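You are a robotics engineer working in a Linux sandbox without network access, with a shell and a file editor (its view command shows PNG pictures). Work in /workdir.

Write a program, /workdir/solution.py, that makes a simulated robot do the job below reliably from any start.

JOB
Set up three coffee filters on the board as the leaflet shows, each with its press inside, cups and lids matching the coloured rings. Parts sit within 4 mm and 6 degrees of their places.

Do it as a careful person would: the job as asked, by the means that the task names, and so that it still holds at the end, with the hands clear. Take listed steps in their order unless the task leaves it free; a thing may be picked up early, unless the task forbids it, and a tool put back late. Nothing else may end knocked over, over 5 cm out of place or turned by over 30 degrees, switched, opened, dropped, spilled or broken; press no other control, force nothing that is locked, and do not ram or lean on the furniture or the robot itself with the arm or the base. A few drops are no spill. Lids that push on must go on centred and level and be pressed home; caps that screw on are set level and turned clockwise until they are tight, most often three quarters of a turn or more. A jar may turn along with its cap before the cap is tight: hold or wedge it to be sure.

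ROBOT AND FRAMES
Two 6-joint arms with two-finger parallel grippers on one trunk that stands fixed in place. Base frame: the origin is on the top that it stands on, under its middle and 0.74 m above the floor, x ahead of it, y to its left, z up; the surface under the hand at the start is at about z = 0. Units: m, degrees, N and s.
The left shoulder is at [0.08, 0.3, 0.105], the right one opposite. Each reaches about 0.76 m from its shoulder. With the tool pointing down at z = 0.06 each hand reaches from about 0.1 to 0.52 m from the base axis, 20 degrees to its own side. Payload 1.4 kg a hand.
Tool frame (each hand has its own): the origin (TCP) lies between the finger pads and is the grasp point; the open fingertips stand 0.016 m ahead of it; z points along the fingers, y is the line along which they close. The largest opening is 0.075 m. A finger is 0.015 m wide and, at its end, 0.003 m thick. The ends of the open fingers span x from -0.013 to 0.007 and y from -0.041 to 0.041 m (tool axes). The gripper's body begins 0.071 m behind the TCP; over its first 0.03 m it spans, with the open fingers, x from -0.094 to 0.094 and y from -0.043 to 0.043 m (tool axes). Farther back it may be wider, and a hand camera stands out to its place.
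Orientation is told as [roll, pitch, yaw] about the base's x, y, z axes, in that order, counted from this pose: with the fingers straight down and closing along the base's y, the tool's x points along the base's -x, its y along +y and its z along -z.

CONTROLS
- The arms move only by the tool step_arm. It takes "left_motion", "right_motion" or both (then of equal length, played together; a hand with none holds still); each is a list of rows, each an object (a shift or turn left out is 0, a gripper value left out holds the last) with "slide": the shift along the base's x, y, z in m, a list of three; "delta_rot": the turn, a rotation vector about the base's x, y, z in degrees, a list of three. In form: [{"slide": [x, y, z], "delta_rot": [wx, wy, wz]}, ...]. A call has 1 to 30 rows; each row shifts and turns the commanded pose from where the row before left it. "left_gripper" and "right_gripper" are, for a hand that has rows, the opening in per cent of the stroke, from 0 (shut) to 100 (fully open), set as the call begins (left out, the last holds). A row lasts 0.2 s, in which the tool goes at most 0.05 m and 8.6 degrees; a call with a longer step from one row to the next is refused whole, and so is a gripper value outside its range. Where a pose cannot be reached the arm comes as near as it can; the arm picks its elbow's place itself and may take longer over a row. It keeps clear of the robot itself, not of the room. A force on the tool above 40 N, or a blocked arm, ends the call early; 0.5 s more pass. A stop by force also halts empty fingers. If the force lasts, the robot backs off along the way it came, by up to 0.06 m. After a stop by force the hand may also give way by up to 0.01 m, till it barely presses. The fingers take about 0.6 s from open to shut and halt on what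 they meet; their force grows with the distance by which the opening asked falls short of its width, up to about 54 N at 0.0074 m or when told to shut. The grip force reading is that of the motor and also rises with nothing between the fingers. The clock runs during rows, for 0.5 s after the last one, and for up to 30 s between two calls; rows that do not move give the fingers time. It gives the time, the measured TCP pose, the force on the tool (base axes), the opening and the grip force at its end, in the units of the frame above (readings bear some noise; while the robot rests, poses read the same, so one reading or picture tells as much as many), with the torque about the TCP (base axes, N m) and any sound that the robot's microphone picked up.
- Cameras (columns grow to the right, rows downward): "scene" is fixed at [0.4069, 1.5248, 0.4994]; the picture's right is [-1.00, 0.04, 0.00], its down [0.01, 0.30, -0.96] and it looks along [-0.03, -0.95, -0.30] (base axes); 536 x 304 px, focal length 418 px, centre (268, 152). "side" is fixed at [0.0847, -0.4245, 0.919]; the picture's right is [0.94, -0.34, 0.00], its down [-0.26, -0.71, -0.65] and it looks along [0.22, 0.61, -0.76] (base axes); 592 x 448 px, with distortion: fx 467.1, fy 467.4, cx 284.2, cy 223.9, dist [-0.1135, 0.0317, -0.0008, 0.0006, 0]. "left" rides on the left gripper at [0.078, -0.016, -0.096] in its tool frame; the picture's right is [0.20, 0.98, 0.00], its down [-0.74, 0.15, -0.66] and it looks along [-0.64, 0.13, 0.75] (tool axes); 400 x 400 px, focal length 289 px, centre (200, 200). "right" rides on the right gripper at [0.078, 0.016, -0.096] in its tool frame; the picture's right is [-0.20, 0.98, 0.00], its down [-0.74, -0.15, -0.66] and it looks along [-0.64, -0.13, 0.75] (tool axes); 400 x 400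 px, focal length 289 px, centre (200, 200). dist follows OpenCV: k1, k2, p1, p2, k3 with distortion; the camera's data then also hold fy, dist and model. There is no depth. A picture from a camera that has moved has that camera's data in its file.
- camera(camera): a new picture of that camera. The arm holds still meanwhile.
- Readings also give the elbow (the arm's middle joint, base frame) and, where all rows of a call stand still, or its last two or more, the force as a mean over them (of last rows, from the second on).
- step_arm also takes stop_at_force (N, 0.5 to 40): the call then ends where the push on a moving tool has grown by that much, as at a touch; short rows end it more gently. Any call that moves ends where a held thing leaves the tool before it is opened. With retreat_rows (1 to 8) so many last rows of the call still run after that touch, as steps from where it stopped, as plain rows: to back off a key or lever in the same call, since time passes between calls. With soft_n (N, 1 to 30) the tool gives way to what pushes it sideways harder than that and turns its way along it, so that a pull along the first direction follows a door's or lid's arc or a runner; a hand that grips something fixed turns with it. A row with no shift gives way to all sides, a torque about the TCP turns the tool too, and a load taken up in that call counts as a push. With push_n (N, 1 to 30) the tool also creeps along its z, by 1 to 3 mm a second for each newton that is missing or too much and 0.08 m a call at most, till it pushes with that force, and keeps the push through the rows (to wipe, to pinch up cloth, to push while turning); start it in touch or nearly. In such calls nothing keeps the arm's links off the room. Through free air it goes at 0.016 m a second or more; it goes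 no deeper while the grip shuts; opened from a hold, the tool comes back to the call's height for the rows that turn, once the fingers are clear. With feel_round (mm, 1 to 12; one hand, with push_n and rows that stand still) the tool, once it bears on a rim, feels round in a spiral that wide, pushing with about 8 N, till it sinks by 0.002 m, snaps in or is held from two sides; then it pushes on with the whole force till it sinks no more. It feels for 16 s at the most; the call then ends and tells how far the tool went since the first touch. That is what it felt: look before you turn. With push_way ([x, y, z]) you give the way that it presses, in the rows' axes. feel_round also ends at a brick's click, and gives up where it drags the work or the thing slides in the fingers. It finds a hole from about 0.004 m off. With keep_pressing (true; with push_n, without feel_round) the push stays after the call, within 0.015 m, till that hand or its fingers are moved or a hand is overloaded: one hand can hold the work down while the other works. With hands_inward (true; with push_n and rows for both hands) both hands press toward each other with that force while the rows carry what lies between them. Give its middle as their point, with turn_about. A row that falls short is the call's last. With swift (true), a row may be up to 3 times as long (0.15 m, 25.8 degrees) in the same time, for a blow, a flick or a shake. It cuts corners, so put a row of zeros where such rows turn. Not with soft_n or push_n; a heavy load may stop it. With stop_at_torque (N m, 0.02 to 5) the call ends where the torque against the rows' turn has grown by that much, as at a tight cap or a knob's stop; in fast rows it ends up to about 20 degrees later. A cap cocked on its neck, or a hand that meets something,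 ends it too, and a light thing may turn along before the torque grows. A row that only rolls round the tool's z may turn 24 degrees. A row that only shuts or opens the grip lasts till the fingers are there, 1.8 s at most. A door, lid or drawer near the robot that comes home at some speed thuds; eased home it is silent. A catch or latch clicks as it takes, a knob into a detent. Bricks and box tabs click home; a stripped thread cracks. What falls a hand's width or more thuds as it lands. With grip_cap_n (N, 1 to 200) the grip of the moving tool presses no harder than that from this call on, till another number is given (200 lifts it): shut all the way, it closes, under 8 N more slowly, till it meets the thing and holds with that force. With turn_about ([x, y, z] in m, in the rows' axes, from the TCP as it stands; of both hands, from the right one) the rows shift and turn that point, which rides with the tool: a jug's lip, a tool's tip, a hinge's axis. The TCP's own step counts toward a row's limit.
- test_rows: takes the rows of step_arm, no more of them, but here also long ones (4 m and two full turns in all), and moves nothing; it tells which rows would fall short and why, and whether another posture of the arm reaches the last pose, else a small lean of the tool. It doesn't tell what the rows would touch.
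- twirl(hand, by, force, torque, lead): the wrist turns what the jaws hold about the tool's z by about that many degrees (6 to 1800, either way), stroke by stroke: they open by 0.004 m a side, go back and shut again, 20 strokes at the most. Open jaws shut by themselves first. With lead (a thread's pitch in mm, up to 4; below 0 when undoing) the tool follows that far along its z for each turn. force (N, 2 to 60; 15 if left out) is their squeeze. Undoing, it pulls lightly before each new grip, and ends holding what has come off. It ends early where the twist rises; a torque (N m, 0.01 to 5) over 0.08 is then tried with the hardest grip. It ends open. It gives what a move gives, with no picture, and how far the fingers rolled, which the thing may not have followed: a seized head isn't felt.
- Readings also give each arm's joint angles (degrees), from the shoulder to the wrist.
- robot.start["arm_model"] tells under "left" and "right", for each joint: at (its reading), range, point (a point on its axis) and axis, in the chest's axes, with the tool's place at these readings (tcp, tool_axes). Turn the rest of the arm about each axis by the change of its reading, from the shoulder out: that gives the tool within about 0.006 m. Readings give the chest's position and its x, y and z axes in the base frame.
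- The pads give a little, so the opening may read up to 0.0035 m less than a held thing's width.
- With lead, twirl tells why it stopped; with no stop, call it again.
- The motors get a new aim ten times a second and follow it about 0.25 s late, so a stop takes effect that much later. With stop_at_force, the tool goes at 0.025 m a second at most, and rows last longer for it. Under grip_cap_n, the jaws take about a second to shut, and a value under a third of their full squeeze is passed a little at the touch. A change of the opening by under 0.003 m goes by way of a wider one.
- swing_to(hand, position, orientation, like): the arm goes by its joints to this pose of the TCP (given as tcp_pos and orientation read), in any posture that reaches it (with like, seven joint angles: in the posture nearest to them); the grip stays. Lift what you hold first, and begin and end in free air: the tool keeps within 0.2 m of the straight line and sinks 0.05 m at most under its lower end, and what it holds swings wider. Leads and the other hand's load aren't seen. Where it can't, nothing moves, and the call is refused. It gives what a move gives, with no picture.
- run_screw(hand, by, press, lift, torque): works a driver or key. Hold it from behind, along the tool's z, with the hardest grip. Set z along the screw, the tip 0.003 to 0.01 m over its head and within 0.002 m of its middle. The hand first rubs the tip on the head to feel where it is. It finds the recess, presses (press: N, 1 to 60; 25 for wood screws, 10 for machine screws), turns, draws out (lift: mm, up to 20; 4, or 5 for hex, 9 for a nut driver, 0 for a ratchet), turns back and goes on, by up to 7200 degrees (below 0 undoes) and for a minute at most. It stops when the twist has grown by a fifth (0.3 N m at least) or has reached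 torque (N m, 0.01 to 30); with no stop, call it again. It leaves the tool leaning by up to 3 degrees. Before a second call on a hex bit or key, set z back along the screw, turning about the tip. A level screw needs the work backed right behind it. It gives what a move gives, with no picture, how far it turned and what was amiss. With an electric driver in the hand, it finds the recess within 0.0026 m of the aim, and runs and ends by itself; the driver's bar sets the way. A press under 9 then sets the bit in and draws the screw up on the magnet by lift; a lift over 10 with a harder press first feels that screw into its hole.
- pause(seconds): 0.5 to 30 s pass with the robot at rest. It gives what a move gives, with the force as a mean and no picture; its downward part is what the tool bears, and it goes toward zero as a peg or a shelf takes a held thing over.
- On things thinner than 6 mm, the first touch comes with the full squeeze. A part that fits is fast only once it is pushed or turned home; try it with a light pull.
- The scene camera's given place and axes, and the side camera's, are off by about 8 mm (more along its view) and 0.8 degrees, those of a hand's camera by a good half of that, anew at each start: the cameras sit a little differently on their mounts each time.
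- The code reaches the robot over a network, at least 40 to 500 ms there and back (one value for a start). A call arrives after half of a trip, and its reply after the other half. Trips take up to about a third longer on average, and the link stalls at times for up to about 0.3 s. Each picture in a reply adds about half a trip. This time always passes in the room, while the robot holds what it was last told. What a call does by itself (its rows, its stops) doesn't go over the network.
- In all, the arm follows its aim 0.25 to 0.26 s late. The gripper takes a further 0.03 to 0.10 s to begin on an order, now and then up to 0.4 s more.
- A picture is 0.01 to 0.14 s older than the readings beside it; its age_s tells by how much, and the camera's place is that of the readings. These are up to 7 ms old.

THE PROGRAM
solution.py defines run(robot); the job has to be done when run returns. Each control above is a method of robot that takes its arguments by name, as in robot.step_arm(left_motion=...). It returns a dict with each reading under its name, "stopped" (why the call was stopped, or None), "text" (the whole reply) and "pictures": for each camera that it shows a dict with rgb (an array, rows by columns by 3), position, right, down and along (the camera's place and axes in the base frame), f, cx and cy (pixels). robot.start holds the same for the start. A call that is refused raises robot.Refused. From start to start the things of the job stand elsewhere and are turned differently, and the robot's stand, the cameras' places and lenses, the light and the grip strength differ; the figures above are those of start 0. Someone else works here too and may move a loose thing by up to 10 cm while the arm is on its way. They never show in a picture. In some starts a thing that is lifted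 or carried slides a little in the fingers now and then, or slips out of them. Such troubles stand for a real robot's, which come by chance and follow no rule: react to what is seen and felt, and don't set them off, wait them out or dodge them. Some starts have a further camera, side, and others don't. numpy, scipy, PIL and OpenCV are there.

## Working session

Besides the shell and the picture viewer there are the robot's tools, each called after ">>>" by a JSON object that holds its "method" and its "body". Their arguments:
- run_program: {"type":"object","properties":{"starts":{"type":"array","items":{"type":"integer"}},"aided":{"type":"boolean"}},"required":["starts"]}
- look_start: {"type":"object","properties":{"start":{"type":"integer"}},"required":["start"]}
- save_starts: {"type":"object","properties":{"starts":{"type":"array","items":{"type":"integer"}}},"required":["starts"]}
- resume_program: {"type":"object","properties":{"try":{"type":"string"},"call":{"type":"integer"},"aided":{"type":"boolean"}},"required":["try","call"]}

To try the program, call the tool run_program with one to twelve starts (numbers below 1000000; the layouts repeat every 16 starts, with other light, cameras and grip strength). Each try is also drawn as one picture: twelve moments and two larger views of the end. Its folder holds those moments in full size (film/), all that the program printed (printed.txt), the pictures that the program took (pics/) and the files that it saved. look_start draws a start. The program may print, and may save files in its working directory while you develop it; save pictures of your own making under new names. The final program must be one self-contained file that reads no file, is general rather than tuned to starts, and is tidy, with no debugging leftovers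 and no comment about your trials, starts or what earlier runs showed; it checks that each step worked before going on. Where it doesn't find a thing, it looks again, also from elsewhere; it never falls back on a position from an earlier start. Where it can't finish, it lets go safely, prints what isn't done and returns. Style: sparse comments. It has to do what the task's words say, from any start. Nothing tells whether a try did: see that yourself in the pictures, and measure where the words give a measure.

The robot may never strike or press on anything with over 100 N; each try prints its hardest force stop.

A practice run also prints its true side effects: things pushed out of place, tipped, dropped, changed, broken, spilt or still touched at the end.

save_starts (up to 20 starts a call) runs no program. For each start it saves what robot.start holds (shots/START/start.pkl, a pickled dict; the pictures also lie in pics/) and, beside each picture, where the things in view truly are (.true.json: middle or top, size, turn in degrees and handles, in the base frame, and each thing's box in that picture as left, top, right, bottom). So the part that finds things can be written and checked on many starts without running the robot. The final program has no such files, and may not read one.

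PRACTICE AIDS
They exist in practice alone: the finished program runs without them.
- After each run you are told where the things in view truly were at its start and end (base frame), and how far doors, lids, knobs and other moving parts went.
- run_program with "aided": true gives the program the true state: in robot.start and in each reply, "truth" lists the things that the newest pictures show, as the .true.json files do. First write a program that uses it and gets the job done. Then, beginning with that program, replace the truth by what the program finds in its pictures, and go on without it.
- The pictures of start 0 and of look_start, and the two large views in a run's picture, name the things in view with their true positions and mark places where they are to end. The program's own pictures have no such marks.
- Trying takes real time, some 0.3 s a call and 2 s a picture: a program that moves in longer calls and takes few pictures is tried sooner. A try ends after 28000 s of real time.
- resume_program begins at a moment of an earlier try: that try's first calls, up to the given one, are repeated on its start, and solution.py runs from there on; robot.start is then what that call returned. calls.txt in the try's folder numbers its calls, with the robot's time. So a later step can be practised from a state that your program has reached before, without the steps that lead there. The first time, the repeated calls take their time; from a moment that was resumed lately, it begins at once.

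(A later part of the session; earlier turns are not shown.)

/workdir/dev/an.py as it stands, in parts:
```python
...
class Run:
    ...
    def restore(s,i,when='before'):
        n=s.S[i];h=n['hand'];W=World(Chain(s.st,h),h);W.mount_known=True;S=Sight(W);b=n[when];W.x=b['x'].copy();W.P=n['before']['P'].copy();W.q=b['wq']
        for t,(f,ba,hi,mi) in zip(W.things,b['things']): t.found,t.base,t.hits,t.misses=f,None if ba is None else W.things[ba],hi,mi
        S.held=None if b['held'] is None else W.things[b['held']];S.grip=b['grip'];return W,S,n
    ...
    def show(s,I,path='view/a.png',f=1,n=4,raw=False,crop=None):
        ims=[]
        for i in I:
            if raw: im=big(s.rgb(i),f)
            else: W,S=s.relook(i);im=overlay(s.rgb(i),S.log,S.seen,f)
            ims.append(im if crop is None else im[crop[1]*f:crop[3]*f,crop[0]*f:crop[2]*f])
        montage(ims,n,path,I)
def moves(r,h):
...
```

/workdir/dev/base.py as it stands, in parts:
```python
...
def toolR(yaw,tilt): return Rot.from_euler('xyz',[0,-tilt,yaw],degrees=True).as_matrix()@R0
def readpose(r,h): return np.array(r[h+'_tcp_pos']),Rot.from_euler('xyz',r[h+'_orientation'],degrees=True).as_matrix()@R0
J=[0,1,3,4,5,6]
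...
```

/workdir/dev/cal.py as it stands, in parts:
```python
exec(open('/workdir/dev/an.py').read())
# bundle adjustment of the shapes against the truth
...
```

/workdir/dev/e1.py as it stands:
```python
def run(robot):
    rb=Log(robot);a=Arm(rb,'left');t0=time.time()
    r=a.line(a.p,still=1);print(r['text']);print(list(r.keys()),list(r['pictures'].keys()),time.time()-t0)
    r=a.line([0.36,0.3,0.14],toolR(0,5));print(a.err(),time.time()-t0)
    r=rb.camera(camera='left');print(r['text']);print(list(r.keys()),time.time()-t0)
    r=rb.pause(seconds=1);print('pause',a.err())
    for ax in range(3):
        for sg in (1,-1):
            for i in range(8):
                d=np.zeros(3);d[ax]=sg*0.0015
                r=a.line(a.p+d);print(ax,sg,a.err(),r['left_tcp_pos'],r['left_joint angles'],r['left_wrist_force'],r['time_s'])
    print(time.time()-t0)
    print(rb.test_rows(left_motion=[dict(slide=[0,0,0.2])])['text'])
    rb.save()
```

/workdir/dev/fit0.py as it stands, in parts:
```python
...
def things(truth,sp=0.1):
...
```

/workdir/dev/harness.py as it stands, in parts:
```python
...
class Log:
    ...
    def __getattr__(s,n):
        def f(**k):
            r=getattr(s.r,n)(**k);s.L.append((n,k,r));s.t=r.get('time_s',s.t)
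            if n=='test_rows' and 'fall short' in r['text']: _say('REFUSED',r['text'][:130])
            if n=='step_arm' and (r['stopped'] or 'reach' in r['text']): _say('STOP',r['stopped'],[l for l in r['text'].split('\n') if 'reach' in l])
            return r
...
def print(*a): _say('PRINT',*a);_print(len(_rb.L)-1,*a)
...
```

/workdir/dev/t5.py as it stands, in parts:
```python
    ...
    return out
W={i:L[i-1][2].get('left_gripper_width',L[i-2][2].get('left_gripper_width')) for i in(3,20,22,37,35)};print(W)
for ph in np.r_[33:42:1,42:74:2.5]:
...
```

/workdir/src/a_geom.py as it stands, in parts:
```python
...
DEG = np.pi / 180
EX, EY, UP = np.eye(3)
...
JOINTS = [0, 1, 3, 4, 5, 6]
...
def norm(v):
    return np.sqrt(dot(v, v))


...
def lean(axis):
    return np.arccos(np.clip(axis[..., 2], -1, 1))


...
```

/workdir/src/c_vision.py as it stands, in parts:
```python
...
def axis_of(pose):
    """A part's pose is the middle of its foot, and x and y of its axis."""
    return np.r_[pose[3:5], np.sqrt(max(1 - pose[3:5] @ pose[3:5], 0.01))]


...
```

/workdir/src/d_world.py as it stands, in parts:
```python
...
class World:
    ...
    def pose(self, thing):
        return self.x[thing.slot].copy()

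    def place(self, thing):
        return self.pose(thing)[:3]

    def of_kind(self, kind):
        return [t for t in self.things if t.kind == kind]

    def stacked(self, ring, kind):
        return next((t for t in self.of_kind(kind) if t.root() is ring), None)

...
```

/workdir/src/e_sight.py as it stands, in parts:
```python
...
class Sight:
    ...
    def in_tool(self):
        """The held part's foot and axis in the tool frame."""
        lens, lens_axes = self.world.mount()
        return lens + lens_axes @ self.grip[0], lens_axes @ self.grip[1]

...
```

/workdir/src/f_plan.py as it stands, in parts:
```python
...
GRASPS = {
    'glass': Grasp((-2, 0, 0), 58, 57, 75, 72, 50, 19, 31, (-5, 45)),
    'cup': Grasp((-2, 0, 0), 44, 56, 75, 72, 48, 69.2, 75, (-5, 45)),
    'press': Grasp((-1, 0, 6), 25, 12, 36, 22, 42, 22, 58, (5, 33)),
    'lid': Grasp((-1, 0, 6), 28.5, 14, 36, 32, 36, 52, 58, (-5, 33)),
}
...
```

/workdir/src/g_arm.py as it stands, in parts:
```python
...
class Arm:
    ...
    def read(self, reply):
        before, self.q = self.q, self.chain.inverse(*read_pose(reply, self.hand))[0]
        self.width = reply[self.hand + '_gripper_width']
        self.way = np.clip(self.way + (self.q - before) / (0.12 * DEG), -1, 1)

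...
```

```bash
cd /workdir; awk '$1>=180 && $1<=250' runs/015_start20/notes.txt | cut -c1-220; cat > dev/a13.py <<'E'
exec(open('/workdir/dev/an.py').read())
r=Run(sys.argv[1]);h=r.S[max(r.S)]['hand'];M={m[0]:m for m in moves(r,h)};who=sys.argv[4]
for i in range(int(sys.argv[2]),int(sys.argv[3])):
    n,k,rep=r.L[i]
    tr=[x for x in rep.get('truth',[]) if x['name'].replace('filter ','').replace('milk ','')==who]
    if n=='test_rows': continue
    p=np.array(rep.get(h+'_tcp_pos',[0,0,0]));tr=min(tr,key=lambda x:norm(np.array(x['centre'])-p)) if tr else None
    if n=='camera': print(i,'   look',r.S[i]['caller'][1],np.array(tr['centre'])*1000 if tr else '',tr['tilt'] if tr else '',[(f[0],round(float(f[1]),2)) for f in r.S[i]['fits'] if f[0]==who][:1],(r.restore(i,'after')[1].in_tool()[0]*1000) if r.S[i]['after']['held'] is not None else '')
    else: print(i,n[:4],len(k.get(h+'_motion',[])),'t%.1f'%rep['time_s'],'p',(p*1000).round(),'w%.1f'%(rep[h+'_gripper_width']*1000),'g',rep[h+'_grasp_force'],'F',np.array(rep[h+'_wrist_force']),(rep['stopped'] or '')[:150],[l for l in rep['text'].split('\n') if 'sound' in l or 'thud' in l])
E
python dev/a13.py 015_start20 190 204 'gold cup'; python dev/a13.py 015_start20 232 246 'green cup'
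```

```text
180 t322 sunk gold cup [0.2, 0.6, 0.0]
181 t322 down gold cup [0.2, 0.6, 0.0] True 0.4
184 t328 left gold cup [0.3, 0.9, -0.0] True 0.1
193 t342 grasp gold cup [1.0, 0.5, 0.6]
199 t352 STOP stopped in row 8 (left hand): the held thing left the tool; the commanded pose is now the measured one []
200 t353 PRINT the gold cup slipped out
200 t353 search gold cup
203 t360 search gold cup
206 t365 search gold cup
214 t381 grasp gold cup [-0.1, -0.4, -1.2]
223 t399 hover gold cup [0.3, -0.4, -0.8] True
224 t402 sunk gold cup [-0.4, 0.4, -0.5]
225 t402 down gold cup [-0.1, 0.4, -0.1] True 0.8
228 t407 left gold cup [-0.2, -0.0, -0.6] True 0.5
235 t421 grasp green cup [-0.8, 0.7, -0.5]
241 t432 STOP stopped in row 12 (left hand): the held thing left the tool; the commanded pose is now the measured one []
242 t433 PRINT the green cup slipped out
242 t433 search green cup
245 t440 search green cup
248 t445 search green cup
190 step 2 t338.9 p [551. 493.  38.] w75.0 g 0.0 F [3.3 1.3 0.1]  []
191 step 2 t340.0 p [551. 492.  38.] w75.0 g 0.0 F [-0.1  0.3 -1.5]  []
192 step 2 t341.1 p [552. 493.  45.] w75.0 g 0.0 F [7.6 2.8 0.9]  []
193 step 2 t342.2 p [551. 492.  41.] w75.0 g 0.1 F [-1.8  0.   0.1]  []
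194 step 6 t345.1 p [550. 490.  39.] w55.1 g 20.4 F [-5.1 -1.4 -0.1]  []
195    look pick [552. 494.  29.] 0 [('gold cup', 0.93)] [11.8 -0.2 38.8]
196 step 9 t348.0 p [539. 486.  65.] w55.1 g 21.0 F [ 1.   0.8 -1.2]  []
197    look pick [540. 490.  54.] 1 [('gold cup', 0.95)] [12.  -0.3 38.6]
199 step 27 t352.4 p [489. 464. 154.] w28.7 g 0.1 F [-4.  -2.2 -2.9] stopped in row 8 (left hand): the held thing left the tool; the commanded pose is now the measured one []
200 swin 0 t353.4 p [490. 464. 156.] w12.2 g 0.1 F [-3.2 -2.9 -2.2]  []
202 step 25 t359.8 p [390. 550. 300.] w0.5 g 0.1 F [1.4 1.1 1.8]  []
203    look search [537. 508.  29.] 0 [('gold cup', 0.27)] 
232 step 12 t418.5 p [298. -47.  38.] w75.0 g 0.0 F [-2.1  1.8  0. ]  []
233    look pick [295. -57.  29.] 0 [('green cup', 0.92)] 
234 step 2 t420.1 p [299. -50.  41.] w75.0 g 0.1 F [-0.5 -0.2 -1.7]  []
235 step 2 t421.2 p [299. -50.  40.] w75.0 g 0.1 F [0.9 0.3 1.4]  []
236 step 6 t424.6 p [299. -49.  39.] w55.3 g 27.0 F [ 0.4 -0.8  0.9]  []
237    look pick [295. -57.  29.] 0 [('green cup', 0.93)] [24.1  0.  35.2]
238 step 9 t427.5 p [283. -32.  66.] w55.3 g 26.6 F [ 2.4 -2.2 -0.8]  []
239    look pick [280. -39.  55.] 0 [('green cup', 0.95)] [24.1  0.  35.2]
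241 step 18 t432.0 p [314.  82. 197.] w27.3 g 0.0 F [0.8 0.1 1.4] stopped in row 12 (left hand): the held thing left the tool; the commanded pose is now the measured one []
242 swin 0 t432.9 p [314.  82. 196.] w11.1 g 0.0 F [ 1.6 -0.2  0.7]  []
244 step 25 t439.9 p [306. 197. 360.] w0.1 g 10.8 F [ 0.3 -0.7 -1.5]  []
245    look search [308.  18.  42.] 37 [('green cup', 0.38)] 
```

```bash
cd /workdir; awk '$1>=128 && $1<=235' runs/015_start28/notes.txt | cut -c1-150; python dev/a10.py 015_start28 136 166 'red cup' 'glass' | cut -c1-230
```

```text
135 t221 hover red cup [-0.4, 0.9, -1.1] True
140 t226 hover red cup [-0.9, -0.3, -1.3] True
142 t228 hover red cup [-0.5, -0.3, -1.0] True
144 t229 hover red cup [-0.4, -0.0, -0.8] True
145 t229 hover red cup [-0.7, -0.3, -0.1] True
147 t233 sunk red cup [2.4, 0.0, 3.9]
148 t233 down red cup [2.6, -0.0, 3.4] True 0.5
148 t233 PRINT the arm was stopped
154 t244 hover red cup [0.3, 0.3, 0.8] True
155 t244 hover red cup [0.3, 0.3, 0.8] True
156 t246 sunk red cup [0.1, -0.2, 0.4]
157 t246 down red cup [0.1, -0.2, 0.4] True 0.1
160 t250 left red cup [0.4, -0.1, 0.0] True 0.0
165 t258 grasp red cup [-1.0, -0.3, -0.8]
176 t273 hover red cup [0.3, 0.6, -0.2] True
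178 t274 hover red cup [0.2, 0.7, -0.1] True
180 t276 hover red cup [-0.3, -0.6, -0.3] True
181 t276 hover red cup [-0.2, -0.5, -0.2] True
183 t280 sunk red cup [0.8, 0.4, 3.7]
184 t280 down red cup [0.8, 0.5, 3.9] True 0.5
192 t288 hover red cup [0.2, 0.2, -0.1] True
193 t288 hover red cup [0.1, 0.1, -0.1] True
195 t292 sunk red cup [1.6, -0.2, 3.4]
196 t292 down red cup [2.5, -0.1, 3.4] True 0.2
200 t296 hover red cup [-0.2, -0.4, -0.1] True
202 t300 sunk red cup [1.2, 0.4, 3.0]
203 t300 down red cup [1.2, 0.4, 3.3] True 0.1
207 t305 hover red cup [-0.6, -0.4, -0.2] True
209 t308 sunk red cup [0.9, 0.8, 3.0]
210 t308 down red cup [1.1, 1.0, 3.3] True 0.2
211 t311 PRINT the red cup does not go into its place
218 t320 hover red cup [-0.2, 0.2, -0.1] True
219 t320 hover red cup [-0.3, 0.1, -0.1] True
221 t323 sunk red cup [0.2, -0.1, 0.3]
222 t323 down red cup [0.2, -0.1, 0.3] True 0.2
225 t328 left red cup [0.2, 0.0, 0.0] True 0.0
233 t336 grasp red cup [-0.1, -0.5, 0.2]
136 line_up est rel [ 6.6 -0.1 80. ] true rel [-1.  1. 79.] tilt 1 1.0 [ 8.2 -0.1 44.3] [('red cup', 0.98, True), ('glass', 0.77, True)]
137   move 7 aim [ 0.2 -0.9  1.4 -0.   0.   0. ] got [-0.  -0.8  2.  -0.7 -0.2 -0. ] w 54.7 [3.7 0.1 1.2]
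138   move 2 aim [-0.3 -0.6  0.7 -0.  -0.  -0. ] got [-0.1 -0.8  0.9  0.   0.2  0.1] w 54.7 [ 0.3 -0.3 -1. ]
139   move 2 aim [ 0.5  0.9  0.1 -0.   0.   0.1] got [ 0.2 -0.   0.4 -0.2 -0.1 -0.1] w 54.7 [-2.4  0.3 -1.3]
140   move 2 aim [ 0.1 -0.4 -0.3 -0.1 -0.   0. ] got [ 0.1  0.1 -0.9  0.2  0.   0.1] w 54.7 [ 1.  -0.9  0.5]
141 line_up est rel [ 1.6  0.7 81.3] true rel [-6.  2. 81.] tilt 1 0.9 [ 8.2 -0.1 44.3] [('red cup', 0.97, True), ('glass', 0.68, False)]
142   move 2 aim [ 0.1  0.6 -0.  -0.   0.   0. ] got [ 0.   0.   0.1  0.  -0.  -0.1] w 54.7 [0.1 0.1 0.7]
143 line_up est rel [ 1.8  0.7 80.3] true rel [-6.  2. 81.] tilt 1 0.8 [ 8.2 -0.1 44.3] [('red cup', 0.97, True), ('glass', 0.86, True)]
144   move 2 aim [ 0.1 -1.   0.2  0.  -0.   0. ] got [ 0.1  0.  -0.2  0.2  0.   0.1] w 54.7 [ 2.4  1.2 -0.1]
145 line_up est rel [ 1.4  0.6 80.1] true rel [-7.  2. 81.] tilt 1 0.7 [ 8.2 -0.1 44.3] [('red cup', 0.97, True), ('glass', 0.84, True)]
146   move 8 aim [-0.2  2.7 -0.2 -0.   0.  -0. ] got [-0.1  1.6 -1.1  0.6 -0.   0. ] w 54.7 [1.1 0.4 1.5]
147   move 7 aim [ 0.   0.7 -1.   0.  -0.   0. ] got [-0.   0.4 -0.6  0.2 -0.  -0. ] w 54.7 [2.5 0.6 4.1]
148 lower est rel [ 3.3  0.3 72.6] true rel [-5.  0. 75.] tilt 0 0.5 [ 8.2 -0.1 44.3] [('red cup', 0.98, True), ('glass', 0.89, True)]
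150   move 25 aim [-32.5   2.2  13.4 -16.6   1.    0.6] got [-32.3   2.1  13.6 -17.1   0.8   0.4] w 54.7 [ 1.  -0.4  0.2]
151 place est rel [-15.  246.9  -2.7] true rel [-20. 247.  -2.] tilt 1 0.6 [ 8.2 -0.1 44.4] [('red cup', 0.98, True)]
152   move 7 aim [ 0.1 -2.1  4.6 -4.1  0.  -0.1] got [ 0.1 -0.2  4.3 -4.   0.1  0.1] w 54.7 [ 3.6  1.4 -0.5]
153 line_up est rel [-15.9 246.6 -20.2] true rel [-21. 247. -19.] tilt 1 0.6 [ 8.2 -0.1 44.4] [('red cup', 0.98, True)]
154   move 2 aim [ 0.  -0.5  0.2  0.5 -0.3  0. ] got [-0.  -0.4  0.1  0.3 -0.1 -0.1] w 54.7 [ 2.   1.8 -0.8]
155 line_up est rel [-16.5 246.  -17.2] true rel [-22. 247. -16.] tilt 1 0.7 [ 8.2 -0.1 44.4] [('red cup', 0.98, True)]
156   move 7 aim [ 0.   2.4 -0.4 -0.   0.   0. ] got [ 0.   0.8 -0.5  0.4 -0.   0.1] w 54.7 [0.9 0.4 3.3]
157 lower est rel [-17.5 245.3 -21. ] true rel [-22. 246. -19.] tilt 0 0.1 [ 8.2 -0.1 44.4] [('red cup', 0.97, True)]
158   move 4 aim [0. 0. 0. 0. 0. 0.] got [ 0.  -0.  -0.1  0.1 -0.  -0.1] w 72.1 [ 0.7 -0.5  0.2]
159   move 10 aim [ 0.4 -3.2 -8.6 10.9  0.   0.3] got [ 0.2 -2.3 -7.   9.7 -0.1  0.2] w 72.1 [-0.2  0.2 -1.4]
160 leave est rel [-17.1 245.3 -21.4] true rel [-22. 246. -19.] tilt 0 0.0  [('red cup', 0.97, True)]
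162   move 7 aim [ -0.  -16.1  27.7 -23.6   0.2  -0.3] got [  0.  -16.1  26.4 -22.7   0.   -0.4] w 74.8 [2.3 0.8 0.7]
163 approach est rel [-17.1 245.3 -21.4] true rel [-22. 246. -19.] tilt 0 0.0  [('red cup', 0.99, True)]
164   move 11 aim [-0.3  7.1  2.5 -8.2  0.  -0.3] got [-0.3  6.   2.4 -8.3  0.2 -0.1] w 74.8 [ 0.1  0.7 -0.2]
165 pick est rel [-17.2 245.3 -21.3] true rel [-22. 246. -19.] tilt 0 0.0  [('red cup', 0.94, True)]
```

```bash
cd /workdir; cat > dev/a14.py <<'E'
exec(open('/workdir/dev/an.py').read())
r=Run(sys.argv[1]);a,b=int(sys.argv[2]),int(sys.argv[3]);kind=sys.argv[4];col=sys.argv[5]
W0,_,_=r.restore(max(i for i in r.S if i<=b),'after');ring=[t for t in W0.of_kind('ring') if t.colour==col][0];k=W0.things.index(W0.stacked(ring,kind));kr=W0.things.index(ring)
for i in sorted(r.S):
    if a<=i<=b:
        W,S,n=r.restore(i,'after');t=W.things[k];f=min([f for f in n['fits'] if f[0]==str(t)],key=lambda f:norm(f[5][:3]-W.place(t)),default=None)
        if f and norm(f[5][:3]-W.place(t))>0.03: f=None
        g=[x for x in n['fits'] if x[0]==str(ring)]
        if f or g: print(i,n['caller'][1],'rel ring',(W.place(t)-W.place(W.things[kr]))*1000,'lean',W.pose(t)[3:]/DEG,'miss',t.misses,*(('q%.2f sh%.2f n%.0f'%f[1:4],f[4]) if f else ()),*(('ring q%.2f sh%.2f n%.0f'%g[0][1:4],g[0][4]) if g else ()))
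E
python dev/a14.py 015_start28 30 200 glass red; python - <<'E'
exec(open('/workdir/dev/an.py').read())
r=Run('015_start28');r.show([133,136,148,184],f=2,n=2)
E
```

```text
31 pick rel ring [104.4  37.8  28.6] lean [ 2.5 -0.7] miss 0 q0.81 sh0.89 n199 True
34 place rel ring [ 3.3  2.6 49.1] lean [-0.3 -0.2] miss 0 q0.79 sh0.89 n195 True ring q0.99 sh0.42 n74 True
36 line_up rel ring [ 0.7  2.2 36.5] lean [-0.8 -0.1] miss 0 q0.80 sh0.89 n196 True ring q0.96 sh0.61 n105 True
41 line_up rel ring [-0.1  0.4 35.1] lean [-0.6 -0.2] miss 0 q0.82 sh0.89 n201 True ring q0.99 sh0.63 n111 True
43 line_up rel ring [ 1.5 -0.5 36.4] lean [-1.  -0.2] miss 0 q0.79 sh0.89 n195 True ring q0.96 sh0.61 n105 True
47 lower rel ring [-0.9 -0.8 19.7] lean [ 0.2 -0.5] miss 0 q0.76 sh0.74 n153 True ring q0.97 sh0.62 n108 True
50 leave rel ring [ 0.7 -1.1 18.6] lean [-0.2  0. ] miss 0 q0.87 sh0.83 n158 True ring q0.98 sh0.54 n87 True
63 place rel ring [ 0.4 -1.  18.9] lean [0.1 0.1] miss 0 q0.77 sh0.69 n103 True ring q0.96 sh0.60 n86 True
65 line_up rel ring [ 0.3 -1.  19. ] lean [0.2 0.2] miss 0 q0.75 sh0.67 n100 True ring q0.96 sh0.56 n83 True
70 line_up rel ring [ 0.3 -1.  19.1] lean [0.6 0.2] miss 0 q0.78 sh0.65 n104 True ring q0.97 sh0.57 n85 True
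75 line_up rel ring [ 0.3 -1.1 19.2] lean [0.6 0.2] miss 0 q0.66 sh0.67 n90 True ring q0.97 sh0.52 n77 True
80 lower rel ring [ 2.7 -0.4 18.6] lean [3.5 0.4] miss 0 q0.88 sh0.59 n109 True ring q0.97 sh0.50 n78 True
83 leave rel ring [ 0.4 -0.8 18.6] lean [0.9 0. ] miss 0 q0.75 sh0.69 n87 True ring q0.95 sh0.67 n82 True
112 leave rel ring [ 0.9 -0.7 18.5] lean [0.9 0.1] miss 0 ring q0.00 sh0.00 n0 False
115 inspect rel ring [ 1.3 -0.6 18.3] lean [ 0.  -0.1] miss 0 q0.90 sh0.84 n76 True ring q0.93 sh0.58 n49 True
129 place rel ring [ 1.  -0.6 18.4] lean [-0.1 -0.1] miss 0 q0.73 sh0.38 n53 True ring q0.93 sh0.18 n26 True
131 line_up rel ring [-2.1  0.1 18.7] lean [ 1.1 -1. ] miss 0 q0.93 sh0.22 n39 True ring q0.96 sh0.37 n54 True
136 line_up rel ring [-7.5 -0.6 19.7] lean [ 1.  -0.4] miss 0 q0.77 sh0.32 n47 True ring q0.95 sh0.42 n61 True
141 line_up rel ring [-7.5 -0.6 19.7] lean [ 1.  -0.4] miss 0 q0.68 sh0.25 n31 False ring q0.96 sh0.30 n43 True
143 line_up rel ring [-8.  -0.6 20.4] lean [ 1.  -0.3] miss 0 q0.86 sh0.22 n36 True ring q0.93 sh0.31 n43 True
145 line_up rel ring [-8.3 -0.7 20.9] lean [ 1.  -0.1] miss 0 q0.84 sh0.21 n34 True ring q0.99 sh0.30 n45 True
148 lower rel ring [-8.4 -0.8 21.4] lean [0.9 0. ] miss 0 q0.89 sh0.19 n34 True ring q0.99 sh0.31 n48 True
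172 place rel ring [-8.4 -0.8 21.4] lean [0.9 0. ] miss 0 q0.48 sh0.23 n22 False ring q1.00 sh0.17 n26 True
174 line_up rel ring [-8.4 -0.8 21.4] lean [0.9 0. ] miss 0 q0.60 sh0.19 n24 False ring q1.00 sh0.21 n32 True
177 line_up rel ring [-8.4 -0.8 21.4] lean [0.9 0. ] miss 0 q0.53 sh0.18 n20 False ring q1.00 sh0.21 n33 True
179 line_up rel ring [-8.4 -0.8 21.4] lean [0.9 0. ] miss 0 q0.53 sh0.18 n19 False ring q1.00 sh0.21 n33 True
181 line_up rel ring [-8.4 -0.8 21.4] lean [0.9 0. ] miss 0 q0.62 sh0.18 n24 False ring q1.00 sh0.21 n33 True
184 lower rel ring [-8.4 -0.8 21.4] lean [0.9 0. ] miss 0 q0.67 sh0.18 n25 False ring q0.98 sh0.23 n36 True
186 place rel ring [-8.4 -0.8 21.4] lean [0.9 0. ] miss 0 q0.51 sh0.26 n26 False ring q1.00 sh0.15 n23 False
188 line_up rel ring [-8.4 -0.8 21.4] lean [0.9 0. ] miss 0 q0.57 sh0.19 n22 False ring q1.00 sh0.21 n32 True
193 line_up rel ring [-8.4 -0.8 21.4] lean [0.9 0. ] miss 0 q0.51 sh0.18 n19 False ring q1.00 sh0.21 n32 True
196 lower rel ring [-8.8 -0.8 21.6] lean [0.8 0. ] miss 0 q0.66 sh0.18 n26 True ring q0.97 sh0.23 n35 True
198 place rel ring [-8.7 -0.8 21.7] lean [0.1 0.1] miss 0 q0.62 sh0.27 n33 True ring q1.00 sh0.20 n30 True
200 line_up rel ring [-8.7 -0.8 21.7] lean [0.1 0.1] miss 0 q0.39 sh0.26 n20 False ring q1.00 sh0.19 n29 TrueTraceback (most recent call last):
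  File "<stdin>", line 2, in <module>
  File "<string>", line 20, in show
  File "<string>", line 11, in relook
  File "<string>", line 6, in restore
KeyError: 133
```

View /workdir/view/a.png

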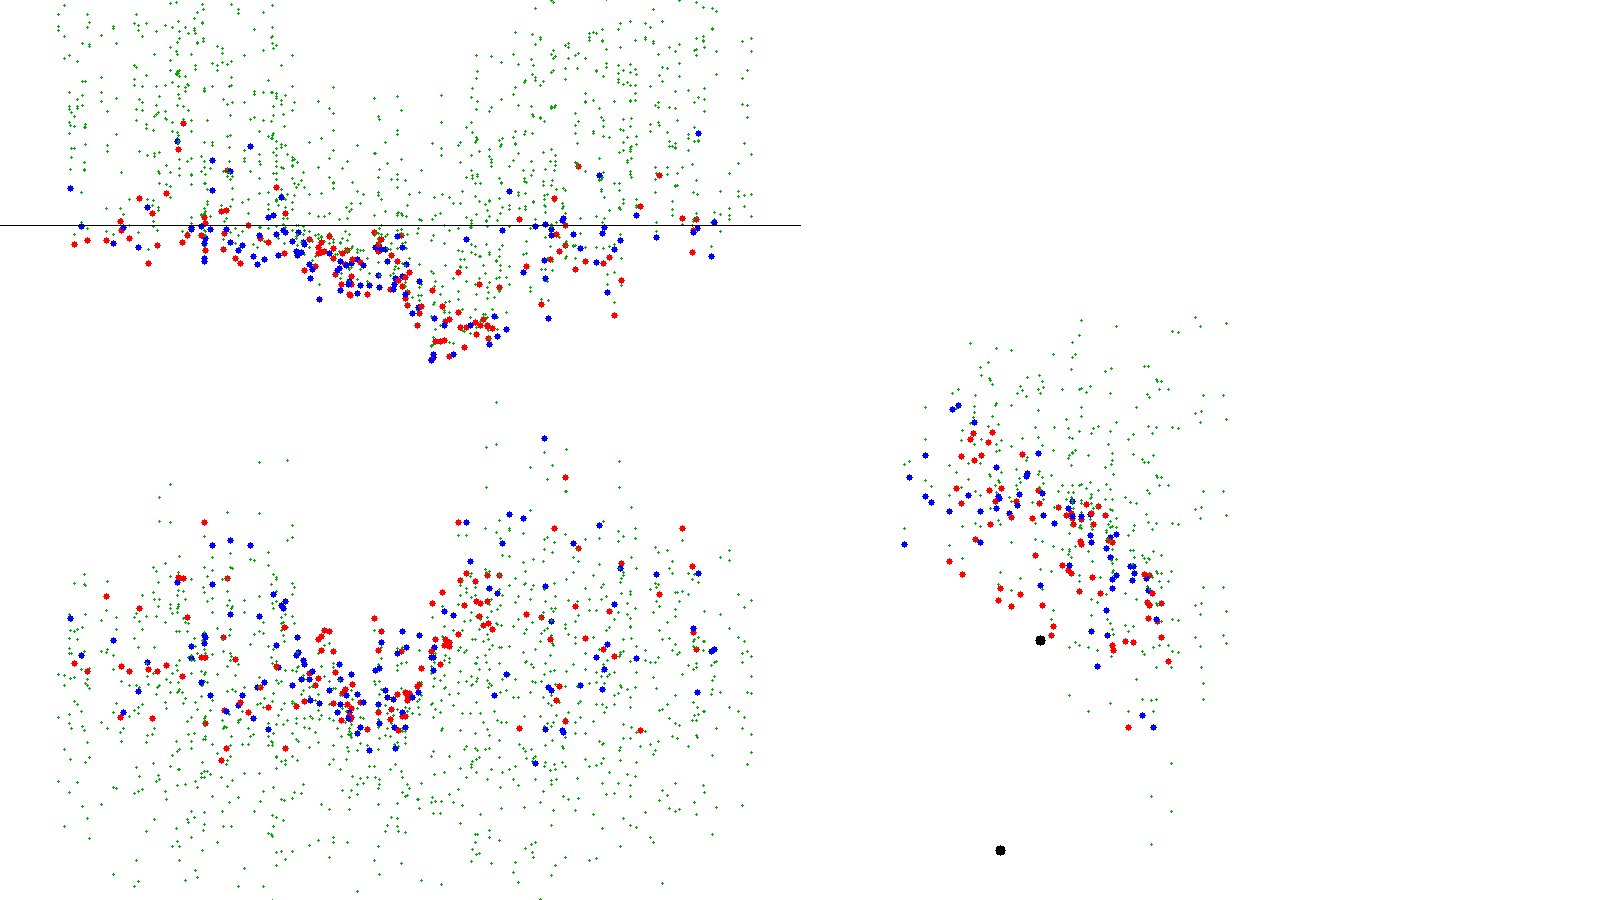

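```bash
cd /workdir; cat > dev/a15.py <<'E'
exec(open('/workdir/dev/an.py').read())
for name in sys.argv[1:]:
    r=Run(name);W,S,n=r.restore(max(r.S),'after');print(name)
    for ring in W.of_kind('ring'):
        o=[]
        for k in GRASPS:
            t=W.stacked(ring,k)
            if t: o.append('%s %s l%.1f m%d'%(k,((W.place(t)-W.place(t.base)-GRASPS[k].seat*UP)*1000),lean(axis_of(W.pose(t)))/DEG,t.misses))
        print('  ',' | '.join(o))
E
python dev/a15.py 015_start18 015_start22 015_start26 015_start31; python dev/a14.py 015_start22 130 400 glass gold | cut -c1-110 | awk 'NR%2==0'
```

```text
015_start18
   glass [-3.4 -1.2  1.8] l3.4 m0 | cup [ 3.4  0.8 -1.7] l0.3 m0 | press [ 0.7  0.6 -0.2] l0.9 m0 | lid [-0.9  0.6 -0.1] l0.8 m0
   glass [-0.4  0.5  0.1] l0.3 m0 | cup [ 0.3 -0.8 -0.2] l0.4 m0 | press [ 0.2 -0.  -0.3] l0.1 m0 | lid [ 0.5 -0.2 -0. ] l0.7 m0
   glass [ 0.1 -1.3  0.2] l0.6 m0 | cup [ 0.   0.1 -0.6] l0.2 m0 | press [-0.3  1.  -0.3] l0.5 m0 | lid [ 0.3  0.8 -0. ] l0.4 m0
015_start22
   glass [-0.7 -0.5 -0.1] l0.0 m0 | cup [0.4 0.3 0.2] l0.1 m0 | press [-0.5 -0.6  0. ] l0.3 m0 | lid [ 1.  -0.1 -0.2] l0.6 m0
   glass [-2.5  0.2  1.4] l4.8 m0 | cup [ 3.4  0.4 -1.6] l0.4 m0 | press [-0.6 -0.9  0.1] l0.6 m0 | lid [ 0.2 -0.   0.4] l0.7 m0
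   glass [-3.2  0.6  1.7] l3.5 m0 | cup [ 2.3 -0.5 -1.4] l0.1 m0 | press [-0.4  0.5 -0.3] l0.1 m0 | lid [ 0.9  0.3 -0.4] l0.7 m0
015_start26
   glass [-1.5 -0.2  1.4] l3.4 m0 | cup [ 1.5  0.6 -1.5] l0.1 m0 | press [ 0.  -0.7 -0.2] l0.3 m0 | lid [ 0.9 -0.6 -0.2] l0.4 m0
   glass [-3.2  0.5  1.4] l2.8 m0 | cup [ 3.2 -0.2 -1.7] l0.4 m0 | press [-0.3  0.2 -0.2] l0.4 m0 | lid [0.5 0.5 0.4] l0.6 m0
   glass [-3.   1.5  1.7] l3.5 m0 | cup [ 2.7 -1.2 -1.6] l0.1 m0 | press [ 0.9 -0.3 -0.2] l0.4 m0 | lid [-0.5  0.   0.1] l0.9 m0
015_start31
   glass [-2.5 -0.7  1.4] l2.1 m0 | cup [ 2.2  0.7 -1.4] l0.4 m0 | press [-0.4 -0.3  0.1] l0.7 m0 | lid [ 0.4 -0.4 -0.2] l0.7 m0
   glass [ 0.1  0.2 -0.2] l0.4 m0 | cup [ 0.1 -0.8 -0.2] l0.5 m0 | press [-0.2 -0.6  0.2] l0.4 m0 | lid [-0.1 -0.3 -0. ] l0.7 m0
   glass [ 1.3  0.  -0.1] l0.6 m0 | cup [-1.2 -0.  -0.2] l0.1 m0 | press [ 0.5 -0.5  0.2] l0.1 m0 | lid [-0.2  0.2  0.1] l0.5 m0
136 lower rel ring [ 0.3 -0.2 19.2] lean [0.2 0.2] miss 0 q0.86 sh0.73 n169 True ring q0.99 sh0.61 n109 True
156 place rel ring [ 1.2  0.1 18.7] lean [ 0.1 -0.2] miss 0 q0.81 sh0.60 n88 True ring q0.97 sh0.45 n59 True
160 line_up rel ring [ 1.1  0.  18.7] lean [ 0.2 -0.2] miss 0 q0.83 sh0.60 n89 True ring q0.98 sh0.45 n61 True
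166 leave rel ring [ 1.2  0.  18.7] lean [ 0.1 -0.2] miss 0 q0.87 sh0.83 n109 True ring q1.00 sh0.64 n76 True
181 line_up rel ring [ 1.3  0.1 18.8] lean [ 0.  -0.2] miss 0 q0.66 sh0.24 n33 True ring q0.95 sh0.25 n39 True
187 leave rel ring [ 1.2  0.1 18.8] lean [-0.  -0.2] miss 0 q0.48 sh0.14 n11 False ring q0.99 sh0.21 n29 True
243 approach rel ring [ 1.6  0.1 19.1] lean [-0.  -0.1] miss 0 q0.73 sh0.20 n25 True ring q0.95 sh0.56 n71 Tru
248 pick rel ring [ 2.   0.2 18.6] lean [-0.1 -0.1] miss 0 q0.64 sh0.16 n19 False ring q0.96 sh0.35 n51 True
253 place rel ring [ 1.7  0.1 18.7] lean [ 0.  -0.2] miss 0 q0.63 sh0.29 n28 True ring q0.99 sh0.64 n75 True
261 lower rel ring [ 1.4  0.1 18.7] lean [ 0.2 -0.2] miss 0 q0.86 sh0.38 n57 True ring q0.98 sh0.56 n75 True
267 approach rel ring [ 1.8  0.9 19.1] lean [3.  2.4] miss 0 q0.91 sh0.31 n49 True ring q0.97 sh0.49 n63 True
273 pick rel ring [ 0.3 -0.2 20. ] lean [3.5 2.6] miss 0 q0.77 sh0.32 n48 True ring q0.95 sh0.50 n71 True
278 place rel ring [-0.1 -0.5 20. ] lean [3.5 2.6] miss 0 q0.00 sh0.00 n0 False ring q0.00 sh0.00 n0 False
282 line_up rel ring [-0.2 -0.5 20. ] lean [3.5 2.6] miss 0 q0.00 sh0.00 n0 False ring q0.00 sh0.03 n0 False
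291 leave rel ring [-1.7 -1.4 20.3] lean [3.5 2.6] miss 0 q0.58 sh0.14 n14 False ring q1.00 sh0.21 n28 True
296 pick rel ring [-1.8 -1.1 20.3] lean [3.5 2.4] miss 0 q0.00 sh0.05 n0 False ring q1.00 sh0.12 n14 False
302 pick rel ring [-1.4  2.3 20.1] lean [3.8 2.1] miss 0 q0.82 sh0.27 n32 True ring q0.93 sh0.46 n47 True
328 inspect rel ring [-1.4  2.3 20.1] lean [3.8 2.1] miss 0 q0.00 sh0.00 n0 False ring q0.97 sh0.43 n32 True
343 place rel ring [-1.4  2.3 20.1] lean [3.8 2.1] miss 0 q0.64 sh0.29 n28 False ring q0.96 sh0.63 n71 True
347 line_up rel ring [-2.3  0.4 20.5] lean [ 4.  -0.2] miss 0 q0.76 sh0.32 n37 True ring q0.99 sh0.63 n76 True
353 leave rel ring [-2.3  0.5 20.5] lean [ 3.8 -0.4] miss 0 q0.62 sh0.28 n25 False ring q0.99 sh0.64 n69 True
367 line_up rel ring [-2.3  0.5 20.5] lean [ 3.8 -0.4] miss 0 q0.00 sh0.03 n0 False ring q0.00 sh0.07 n0 False
373 leave rel ring [-2.2  0.5 20.4] lean [ 3.8 -0.4] miss 0 q0.00 sh0.01 n0 False ring q0.00 sh0.06 n0 False
378 pick rel ring [-2.5  0.1 20.4] lean [ 4.8 -0. ] miss 0 q0.71 sh0.53 n43 True ring q0.84 sh0.63 n48 True
384 pick rel ring [-2.5  0.1 20.4] lean [ 4.8 -0. ] miss 0 q0.84 sh0.18 n17 False ring q0.91 sh0.21 n16 False
```

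```bash
cd /workdir; cat > dev/a16.py <<'E'
exec(open('/workdir/dev/an.py').read())
r=Run(sys.argv[1]);h=r.S[max(r.S)]['hand'];M={m[0]:m for m in moves(r,h)}
for i in range(int(sys.argv[2]),int(sys.argv[3])):
    if i in M: _,C,q,q2,rep=M[i];print(i,len(C)-1,'q',q2,'got',q2-q,'lead',C[-1]-q2,'w%.0f'%(rep[h+'_gripper_width']*1000),np.array(rep[h+'_wrist_force']).round())
E
awk '$1>=95 && $1<=175' runs/015_start31/notes.txt | cut -c1-110 | grep -v "was stopped"; python dev/a16.py 015_start31 96 122;python dev/a16.py 015_start31 157 170
```

```text
95 t171 hover glass [0.2, -0.5, 1.0] True
97 t175 sunk glass [-1.1, 1.2, 6.6]
98 t177 deep glass [-0.3, 0.5, 1.4]
100 t178 down glass [-0.7, 0.6, 0.3] True 0.2
103 t183 left glass [-0.2, 0.2, -0.3] True 0.2
113 t211 grasp red cup [0.5, -0.8, 0.7]
128 t236 PRINT the red cup does not go into its place
128 t236 PRINT no posture to set the red cup down
128 t236 PRINT no posture to set the red cup down
134 t251 hover red cup [-0.5, 0.3, 0.3] True
136 t254 sunk red cup [0.3, -1.1, 1.6]
137 t254 down red cup [0.1, -1.1, 1.6] True 0.6
140 t259 left red cup [-0.2, -1.7, 0.1] True 0.0
145 t269 grasp red cup [0.8, -0.8, -0.1]
154 t286 hover red cup [-0.7, -0.1, -0.9] True
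155 t289 sunk red cup [0.4, -0.1, 0.3]
156 t289 down red cup [0.7, -0.1, 0.4] True 0.4
159 t293 left red cup [-0.0, 0.3, -0.1] True 0.2
168 t307 grasp gold cup [2.8, 0.7, 6.2]
170 t310 PRINT the fingers did not get round the gold cup
96 7 q [ 33.2  -3.6 117.4  44.7  89.8   1.7] got [ 0.1  1.6 -0.1  0.1  0.1  0.1] lead [ 0.   0.6 -0.4 -0.5  0.1  0.1] w56 [-1.  1. -1.]
97 2 q [ 33.2  -3.2 117.4  44.7  89.8   1.7] got [-0.   0.5  0.  -0.  -0.  -0. ] lead [ 0.1  0.4 -0.4 -0.5  0.1  0.1] w56 [-1.  1. -0.]
98 7 q [ 33.2  -4.2 119.8  42.   89.7   1.6] got [-0.1 -1.   2.4 -2.6 -0.1 -0.1] lead [-0.  -0.4  0.1 -1.1 -0.2  0.2] w56 [ 2. -1. -1.]
99 2 q [ 33.2  -4.  120.   41.7  89.7   1.7] got [ 0.   0.2  0.2 -0.3  0.   0.1] lead [ 0.   0.7 -0.7 -0.2  0.   0. ] w56 [-1.  0. -0.]
101 4 q [ 33.1  -4.  120.   41.7  89.7   1.7] got [-0.1  0.  -0.  -0.  -0.  -0.1] lead [ 0.1  0.7 -0.7 -0.2  0.1  0.1] w72 [-0.  0. -1.]
102 10 q [ 33.1 -10.  113.2  53.5  89.7   1.7] got [ 0.  -6.  -6.8 11.8  0.   0. ] lead [ 0.1 -0.2 -0.7  0.4  0.   0.1] w72 [ 0.  0. -1.]
105 28 q [-32.5 -21.1 106.3  84.2  54.4  98.3] got [-65.6 -11.1  -6.9  30.8 -35.4  96.6] lead [-0.2 -0.3 -0.3  0.1 -0.7  0.2] w0 [-0. -1. -0.]
108 30 q [ 68.4 -23.4 113.8  83.6  78.6   4.5] got [100.9  -2.3   7.5  -0.6  24.3 -93.8] lead [ 0.1  0.2  0.2 -0.1  0.4 -0.4] w74 [ 1.  1. -0.]
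109 18 q [105.  -36.1 135.3  72.1  77.8 -52.2] got [ 36.6 -12.6  21.5 -11.5  -0.8 -56.7] lead [ 0.2 -0.3  0.8 -0.8 -0.1  0.1] w74 [-0. -1.  1.]
111 11 q [109.2 -34.1 146.2  59.3  78.4 -48. ] got [  4.2   1.9  10.9 -12.9   0.6   4.1] lead [ 0.3  0.8  0.2 -0.6  0.6  0.5] w74 [ 0. -0.  1.]
113 7 q [109.2 -35.5 146.5  59.3  78.1 -48. ] got [ 0.  -1.4  0.3  0.  -0.2  0. ] lead [ 0.2 -0.5  0.3 -0.2  0.4  0.3] w74 [ 1. -0.  1.]
114 6 q [109.2 -36.  146.8  59.2  78.1 -47.8] got [ 0.  -0.5  0.3 -0.1  0.   0.2] lead [ 0.2 -0.1  0.1 -0.1  0.4  0.1] w56 [ 1. -0. -1.]
116 8 q [106.8 -37.8 141.3  66.   77.1 -50.2] got [-2.4 -1.8 -5.5  6.8 -1.  -2.4] lead [-0.2 -0.3 -1.   1.7  0.4 -0.2] w56 [-2. -0. -5.]
119 30 q [ 28.8   4.6  86.7  75.2  85.7 -16.6] got [-78.   42.4 -54.6   9.2   8.6  33.6] lead [ 0.1  0.7 -0.8 -0.1  0.4  0.6] w55 [ 1. -0.  1.]
120 14 q [ 2.3 24.9 67.5 72.6 90.5  1.9] got [-26.5  20.3 -19.2  -2.5   4.9  18.6] lead [ 0.2  0.9 -1.2 -0.   0.1  0.1] w55 [ 0. -0. -0.]
157 4 q [ 2.2 18.1 82.7 58.3 90.   2. ] got [-0.  0. -0.  0. -0. -0.] lead [ 0.1  0.7 -0.2 -0.2  0.2  0. ] w72 [-1. -1. -0.]
158 10 q [ 2.4 14.9 75.6 68.1 90.1  2. ] got [ 0.2 -3.2 -7.   9.8  0.1 -0. ] lead [ 0.1 -0.2 -1.1  0.7  0.   0. ] w72 [ 0.  0. -2.]
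161 14 q [ -7.5  48.   47.1  55.7  70.7 -28.2] got [ -9.9  33.1 -28.6 -12.5 -19.3 -30.2] lead [ 0.3  1.1 -1.   0.7  0.  -0.5] w75 [-5. -1. -2.]
163 11 q [ -5.2  56.4  42.7  50.4  71.6 -26.4] got [ 2.3  8.4 -4.4 -5.3  0.9  1.8] lead [ 0.3  1.3 -1.3  0.3  0.5  0.1] w75 [-3. -1. -0.]
165 2 q [ -5.3  56.   45.   50.   71.6 -26.5] got [-0.  -0.4  2.3 -0.4 -0.  -0.1] lead [ 0.2  0.  -1.4  0.9  0.2 -0.1] w75 [ 5.  1. -0.]
166 7 q [ -5.3  56.2  43.   50.9  71.6 -26.5] got [ 0.   0.2 -2.   0.9 -0.  -0. ] lead [ 0.1 -0.4 -0.3 -0.   0.2 -0.1] w75 [-0. -0. -1.]
167 2 q [ -5.2  56.4  43.4  50.2  71.7 -26.4] got [ 0.1  0.2  0.4 -0.7  0.1  0.1] lead [ 0.1  1.2 -0.9  0.7  0.1 -0.2] w75 [-8. -1. -1.]
168 2 q [ -5.3  56.2  44.6  50.2  71.6 -26.5] got [-0.1 -0.3  1.1  0.  -0.1 -0.1] lead [ 0.2 -0.4 -1.   0.7  0.2 -0.1] w75 [6. 0. 0.]
169 10 q [ -7.2  47.6  49.6  54.4  70.9 -28.5] got [-1.9 -8.5  5.   4.2 -0.6 -1.9] lead [-0.2 -0.3 -1.   1.4 -0.3 -0.4] w75 [-0. -0. -1.]
```

```bash
cd /workdir; python - <<'E'
exec(open('/workdir/dev/an.py').read())
np.set_printoptions(precision=2)
r=Run('015_start31');h='left';M={m[0]:m for m in moves(r,h)}
for i in list(range(161,170)):
    if i in M: _,C,q,q2,rep=M[i];print(i,'ik',q2,'read',np.array(rep['left_joint angles']),'aim',C[-1][1:4],rep['left_tcp_pos'],rep['left_orientation'],rep['time_s'])
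for name in ('015_start31','015_start22','015_start18'):
    r=Run(name);h=r.S[max(r.S)]['hand'];M=moves(r,h);D=np.array([np.r_[m[3]-np.array(m[4][h+'_joint angles'])[JOINTS],m[3][2]] for m in M])
    for lo,hi in((0,55),(55,80),(80,180)):
        k=(D[:,6]>lo)&(D[:,6]<=hi);print(name,lo,k.sum(),D[k,:6].mean(0),D[k,:6].std(0))
E
```

```text
161 ik [ -7.5   48.05  47.08  55.66  70.72 -28.22] read [ -7.5  48.1   0.   47.   55.7  70.7 -28.3] aim [49.11 46.04 56.31] [0.6079, 0.3365, 0.093] [-1.6, -34.5, -25.3] 298.5
163 ik [ -5.24  56.43  42.72  50.41  71.59 -26.4 ] read [ -5.2  56.4   0.   42.7  50.4  71.6 -26.4] aim [57.78 41.39 50.7 ] [0.6387, 0.3189, 0.0463] [-1.3, -35.1, -25.8] 301.7
165 ik [ -5.28  56.04  45.03  50.    71.59 -26.46] read [ -5.3  56.    0.   45.   50.   71.6 -26.4] aim [56.05 43.58 50.88] [0.6323, 0.3188, 0.0371] [-2.2, -33.8, -25.3] 303.1
166 ik [ -5.26  56.21  43.01  50.92  71.58 -26.51] read [ -5.2  56.1   0.   43.2  50.8  71.6 -26.5] aim [55.8  42.74 50.88] [0.6359, 0.3189, 0.0459] [-1.6, -34.6, -25.7] 305.1
167 ik [ -5.19  56.42  43.45  50.2   71.71 -26.43] read [ -5.2  56.5   0.   43.4  50.3  71.7 -26.5] aim [57.63 42.56 50.95] [0.6369, 0.3186, 0.0423] [-1.5, -34.6, -25.7] 306.4
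168 ik [ -5.29  56.17  44.58  50.21  71.58 -26.52] read [ -5.3  56.1   0.   44.6  50.1  71.6 -26.5] aim [55.72 43.61 50.95] [0.633, 0.319, 0.0382] [-2.1, -33.9, -25.4] 307.4
169 ik [ -7.19  47.64  49.56  54.42  70.93 -28.47] read [ -7.2  47.6   0.   49.6  54.4  71.  -28.5] aim [47.35 48.53 55.79] [0.6048, 0.3339, 0.084] [-1.8, -33.7, -25.6] 310.1
015_start31 0 15 [-0.02  0.04 -0.04  0.03 -0.01  0.01] [0.03 0.06 0.09 0.08 0.05 0.05]
015_start31 55 47 [ 0.   -0.    0.02 -0.02  0.01 -0.01] [0.04 0.06 0.08 0.07 0.05 0.06]
015_start31 80 155 [-0.01 -0.01  0.02 -0.01 -0.   -0.01] [0.04 0.04 0.05 0.05 0.04 0.05]
015_start22 0 41 [ 0.01  0.   -0.04  0.05  0.   -0.  ] [0.03 0.09 0.17 0.11 0.04 0.04]
015_start22 55 40 [ 0.    0.02 -0.05  0.03  0.    0.  ] [0.04 0.04 0.07 0.06 0.05 0.04]
015_start22 80 137 [ 0.    0.01 -0.02  0.02 -0.01  0.  ] [0.04 0.05 0.06 0.06 0.05 0.06]
015_start18 0 3 [ 0.    0.08 -0.08  0.06  0.01  0.03] [0.02 0.04 0.07 0.08 0.05 0.04]
015_start18 55 39 [ 0.01  0.02 -0.01  0.01 -0.    0.01] [0.04 0.06 0.08 0.07 0.05 0.06]
015_start18 80 165 [ 0.01  0.02 -0.02  0.    0.    0.01] [0.04 0.04 0.05 0.05 0.05 0.05]
```

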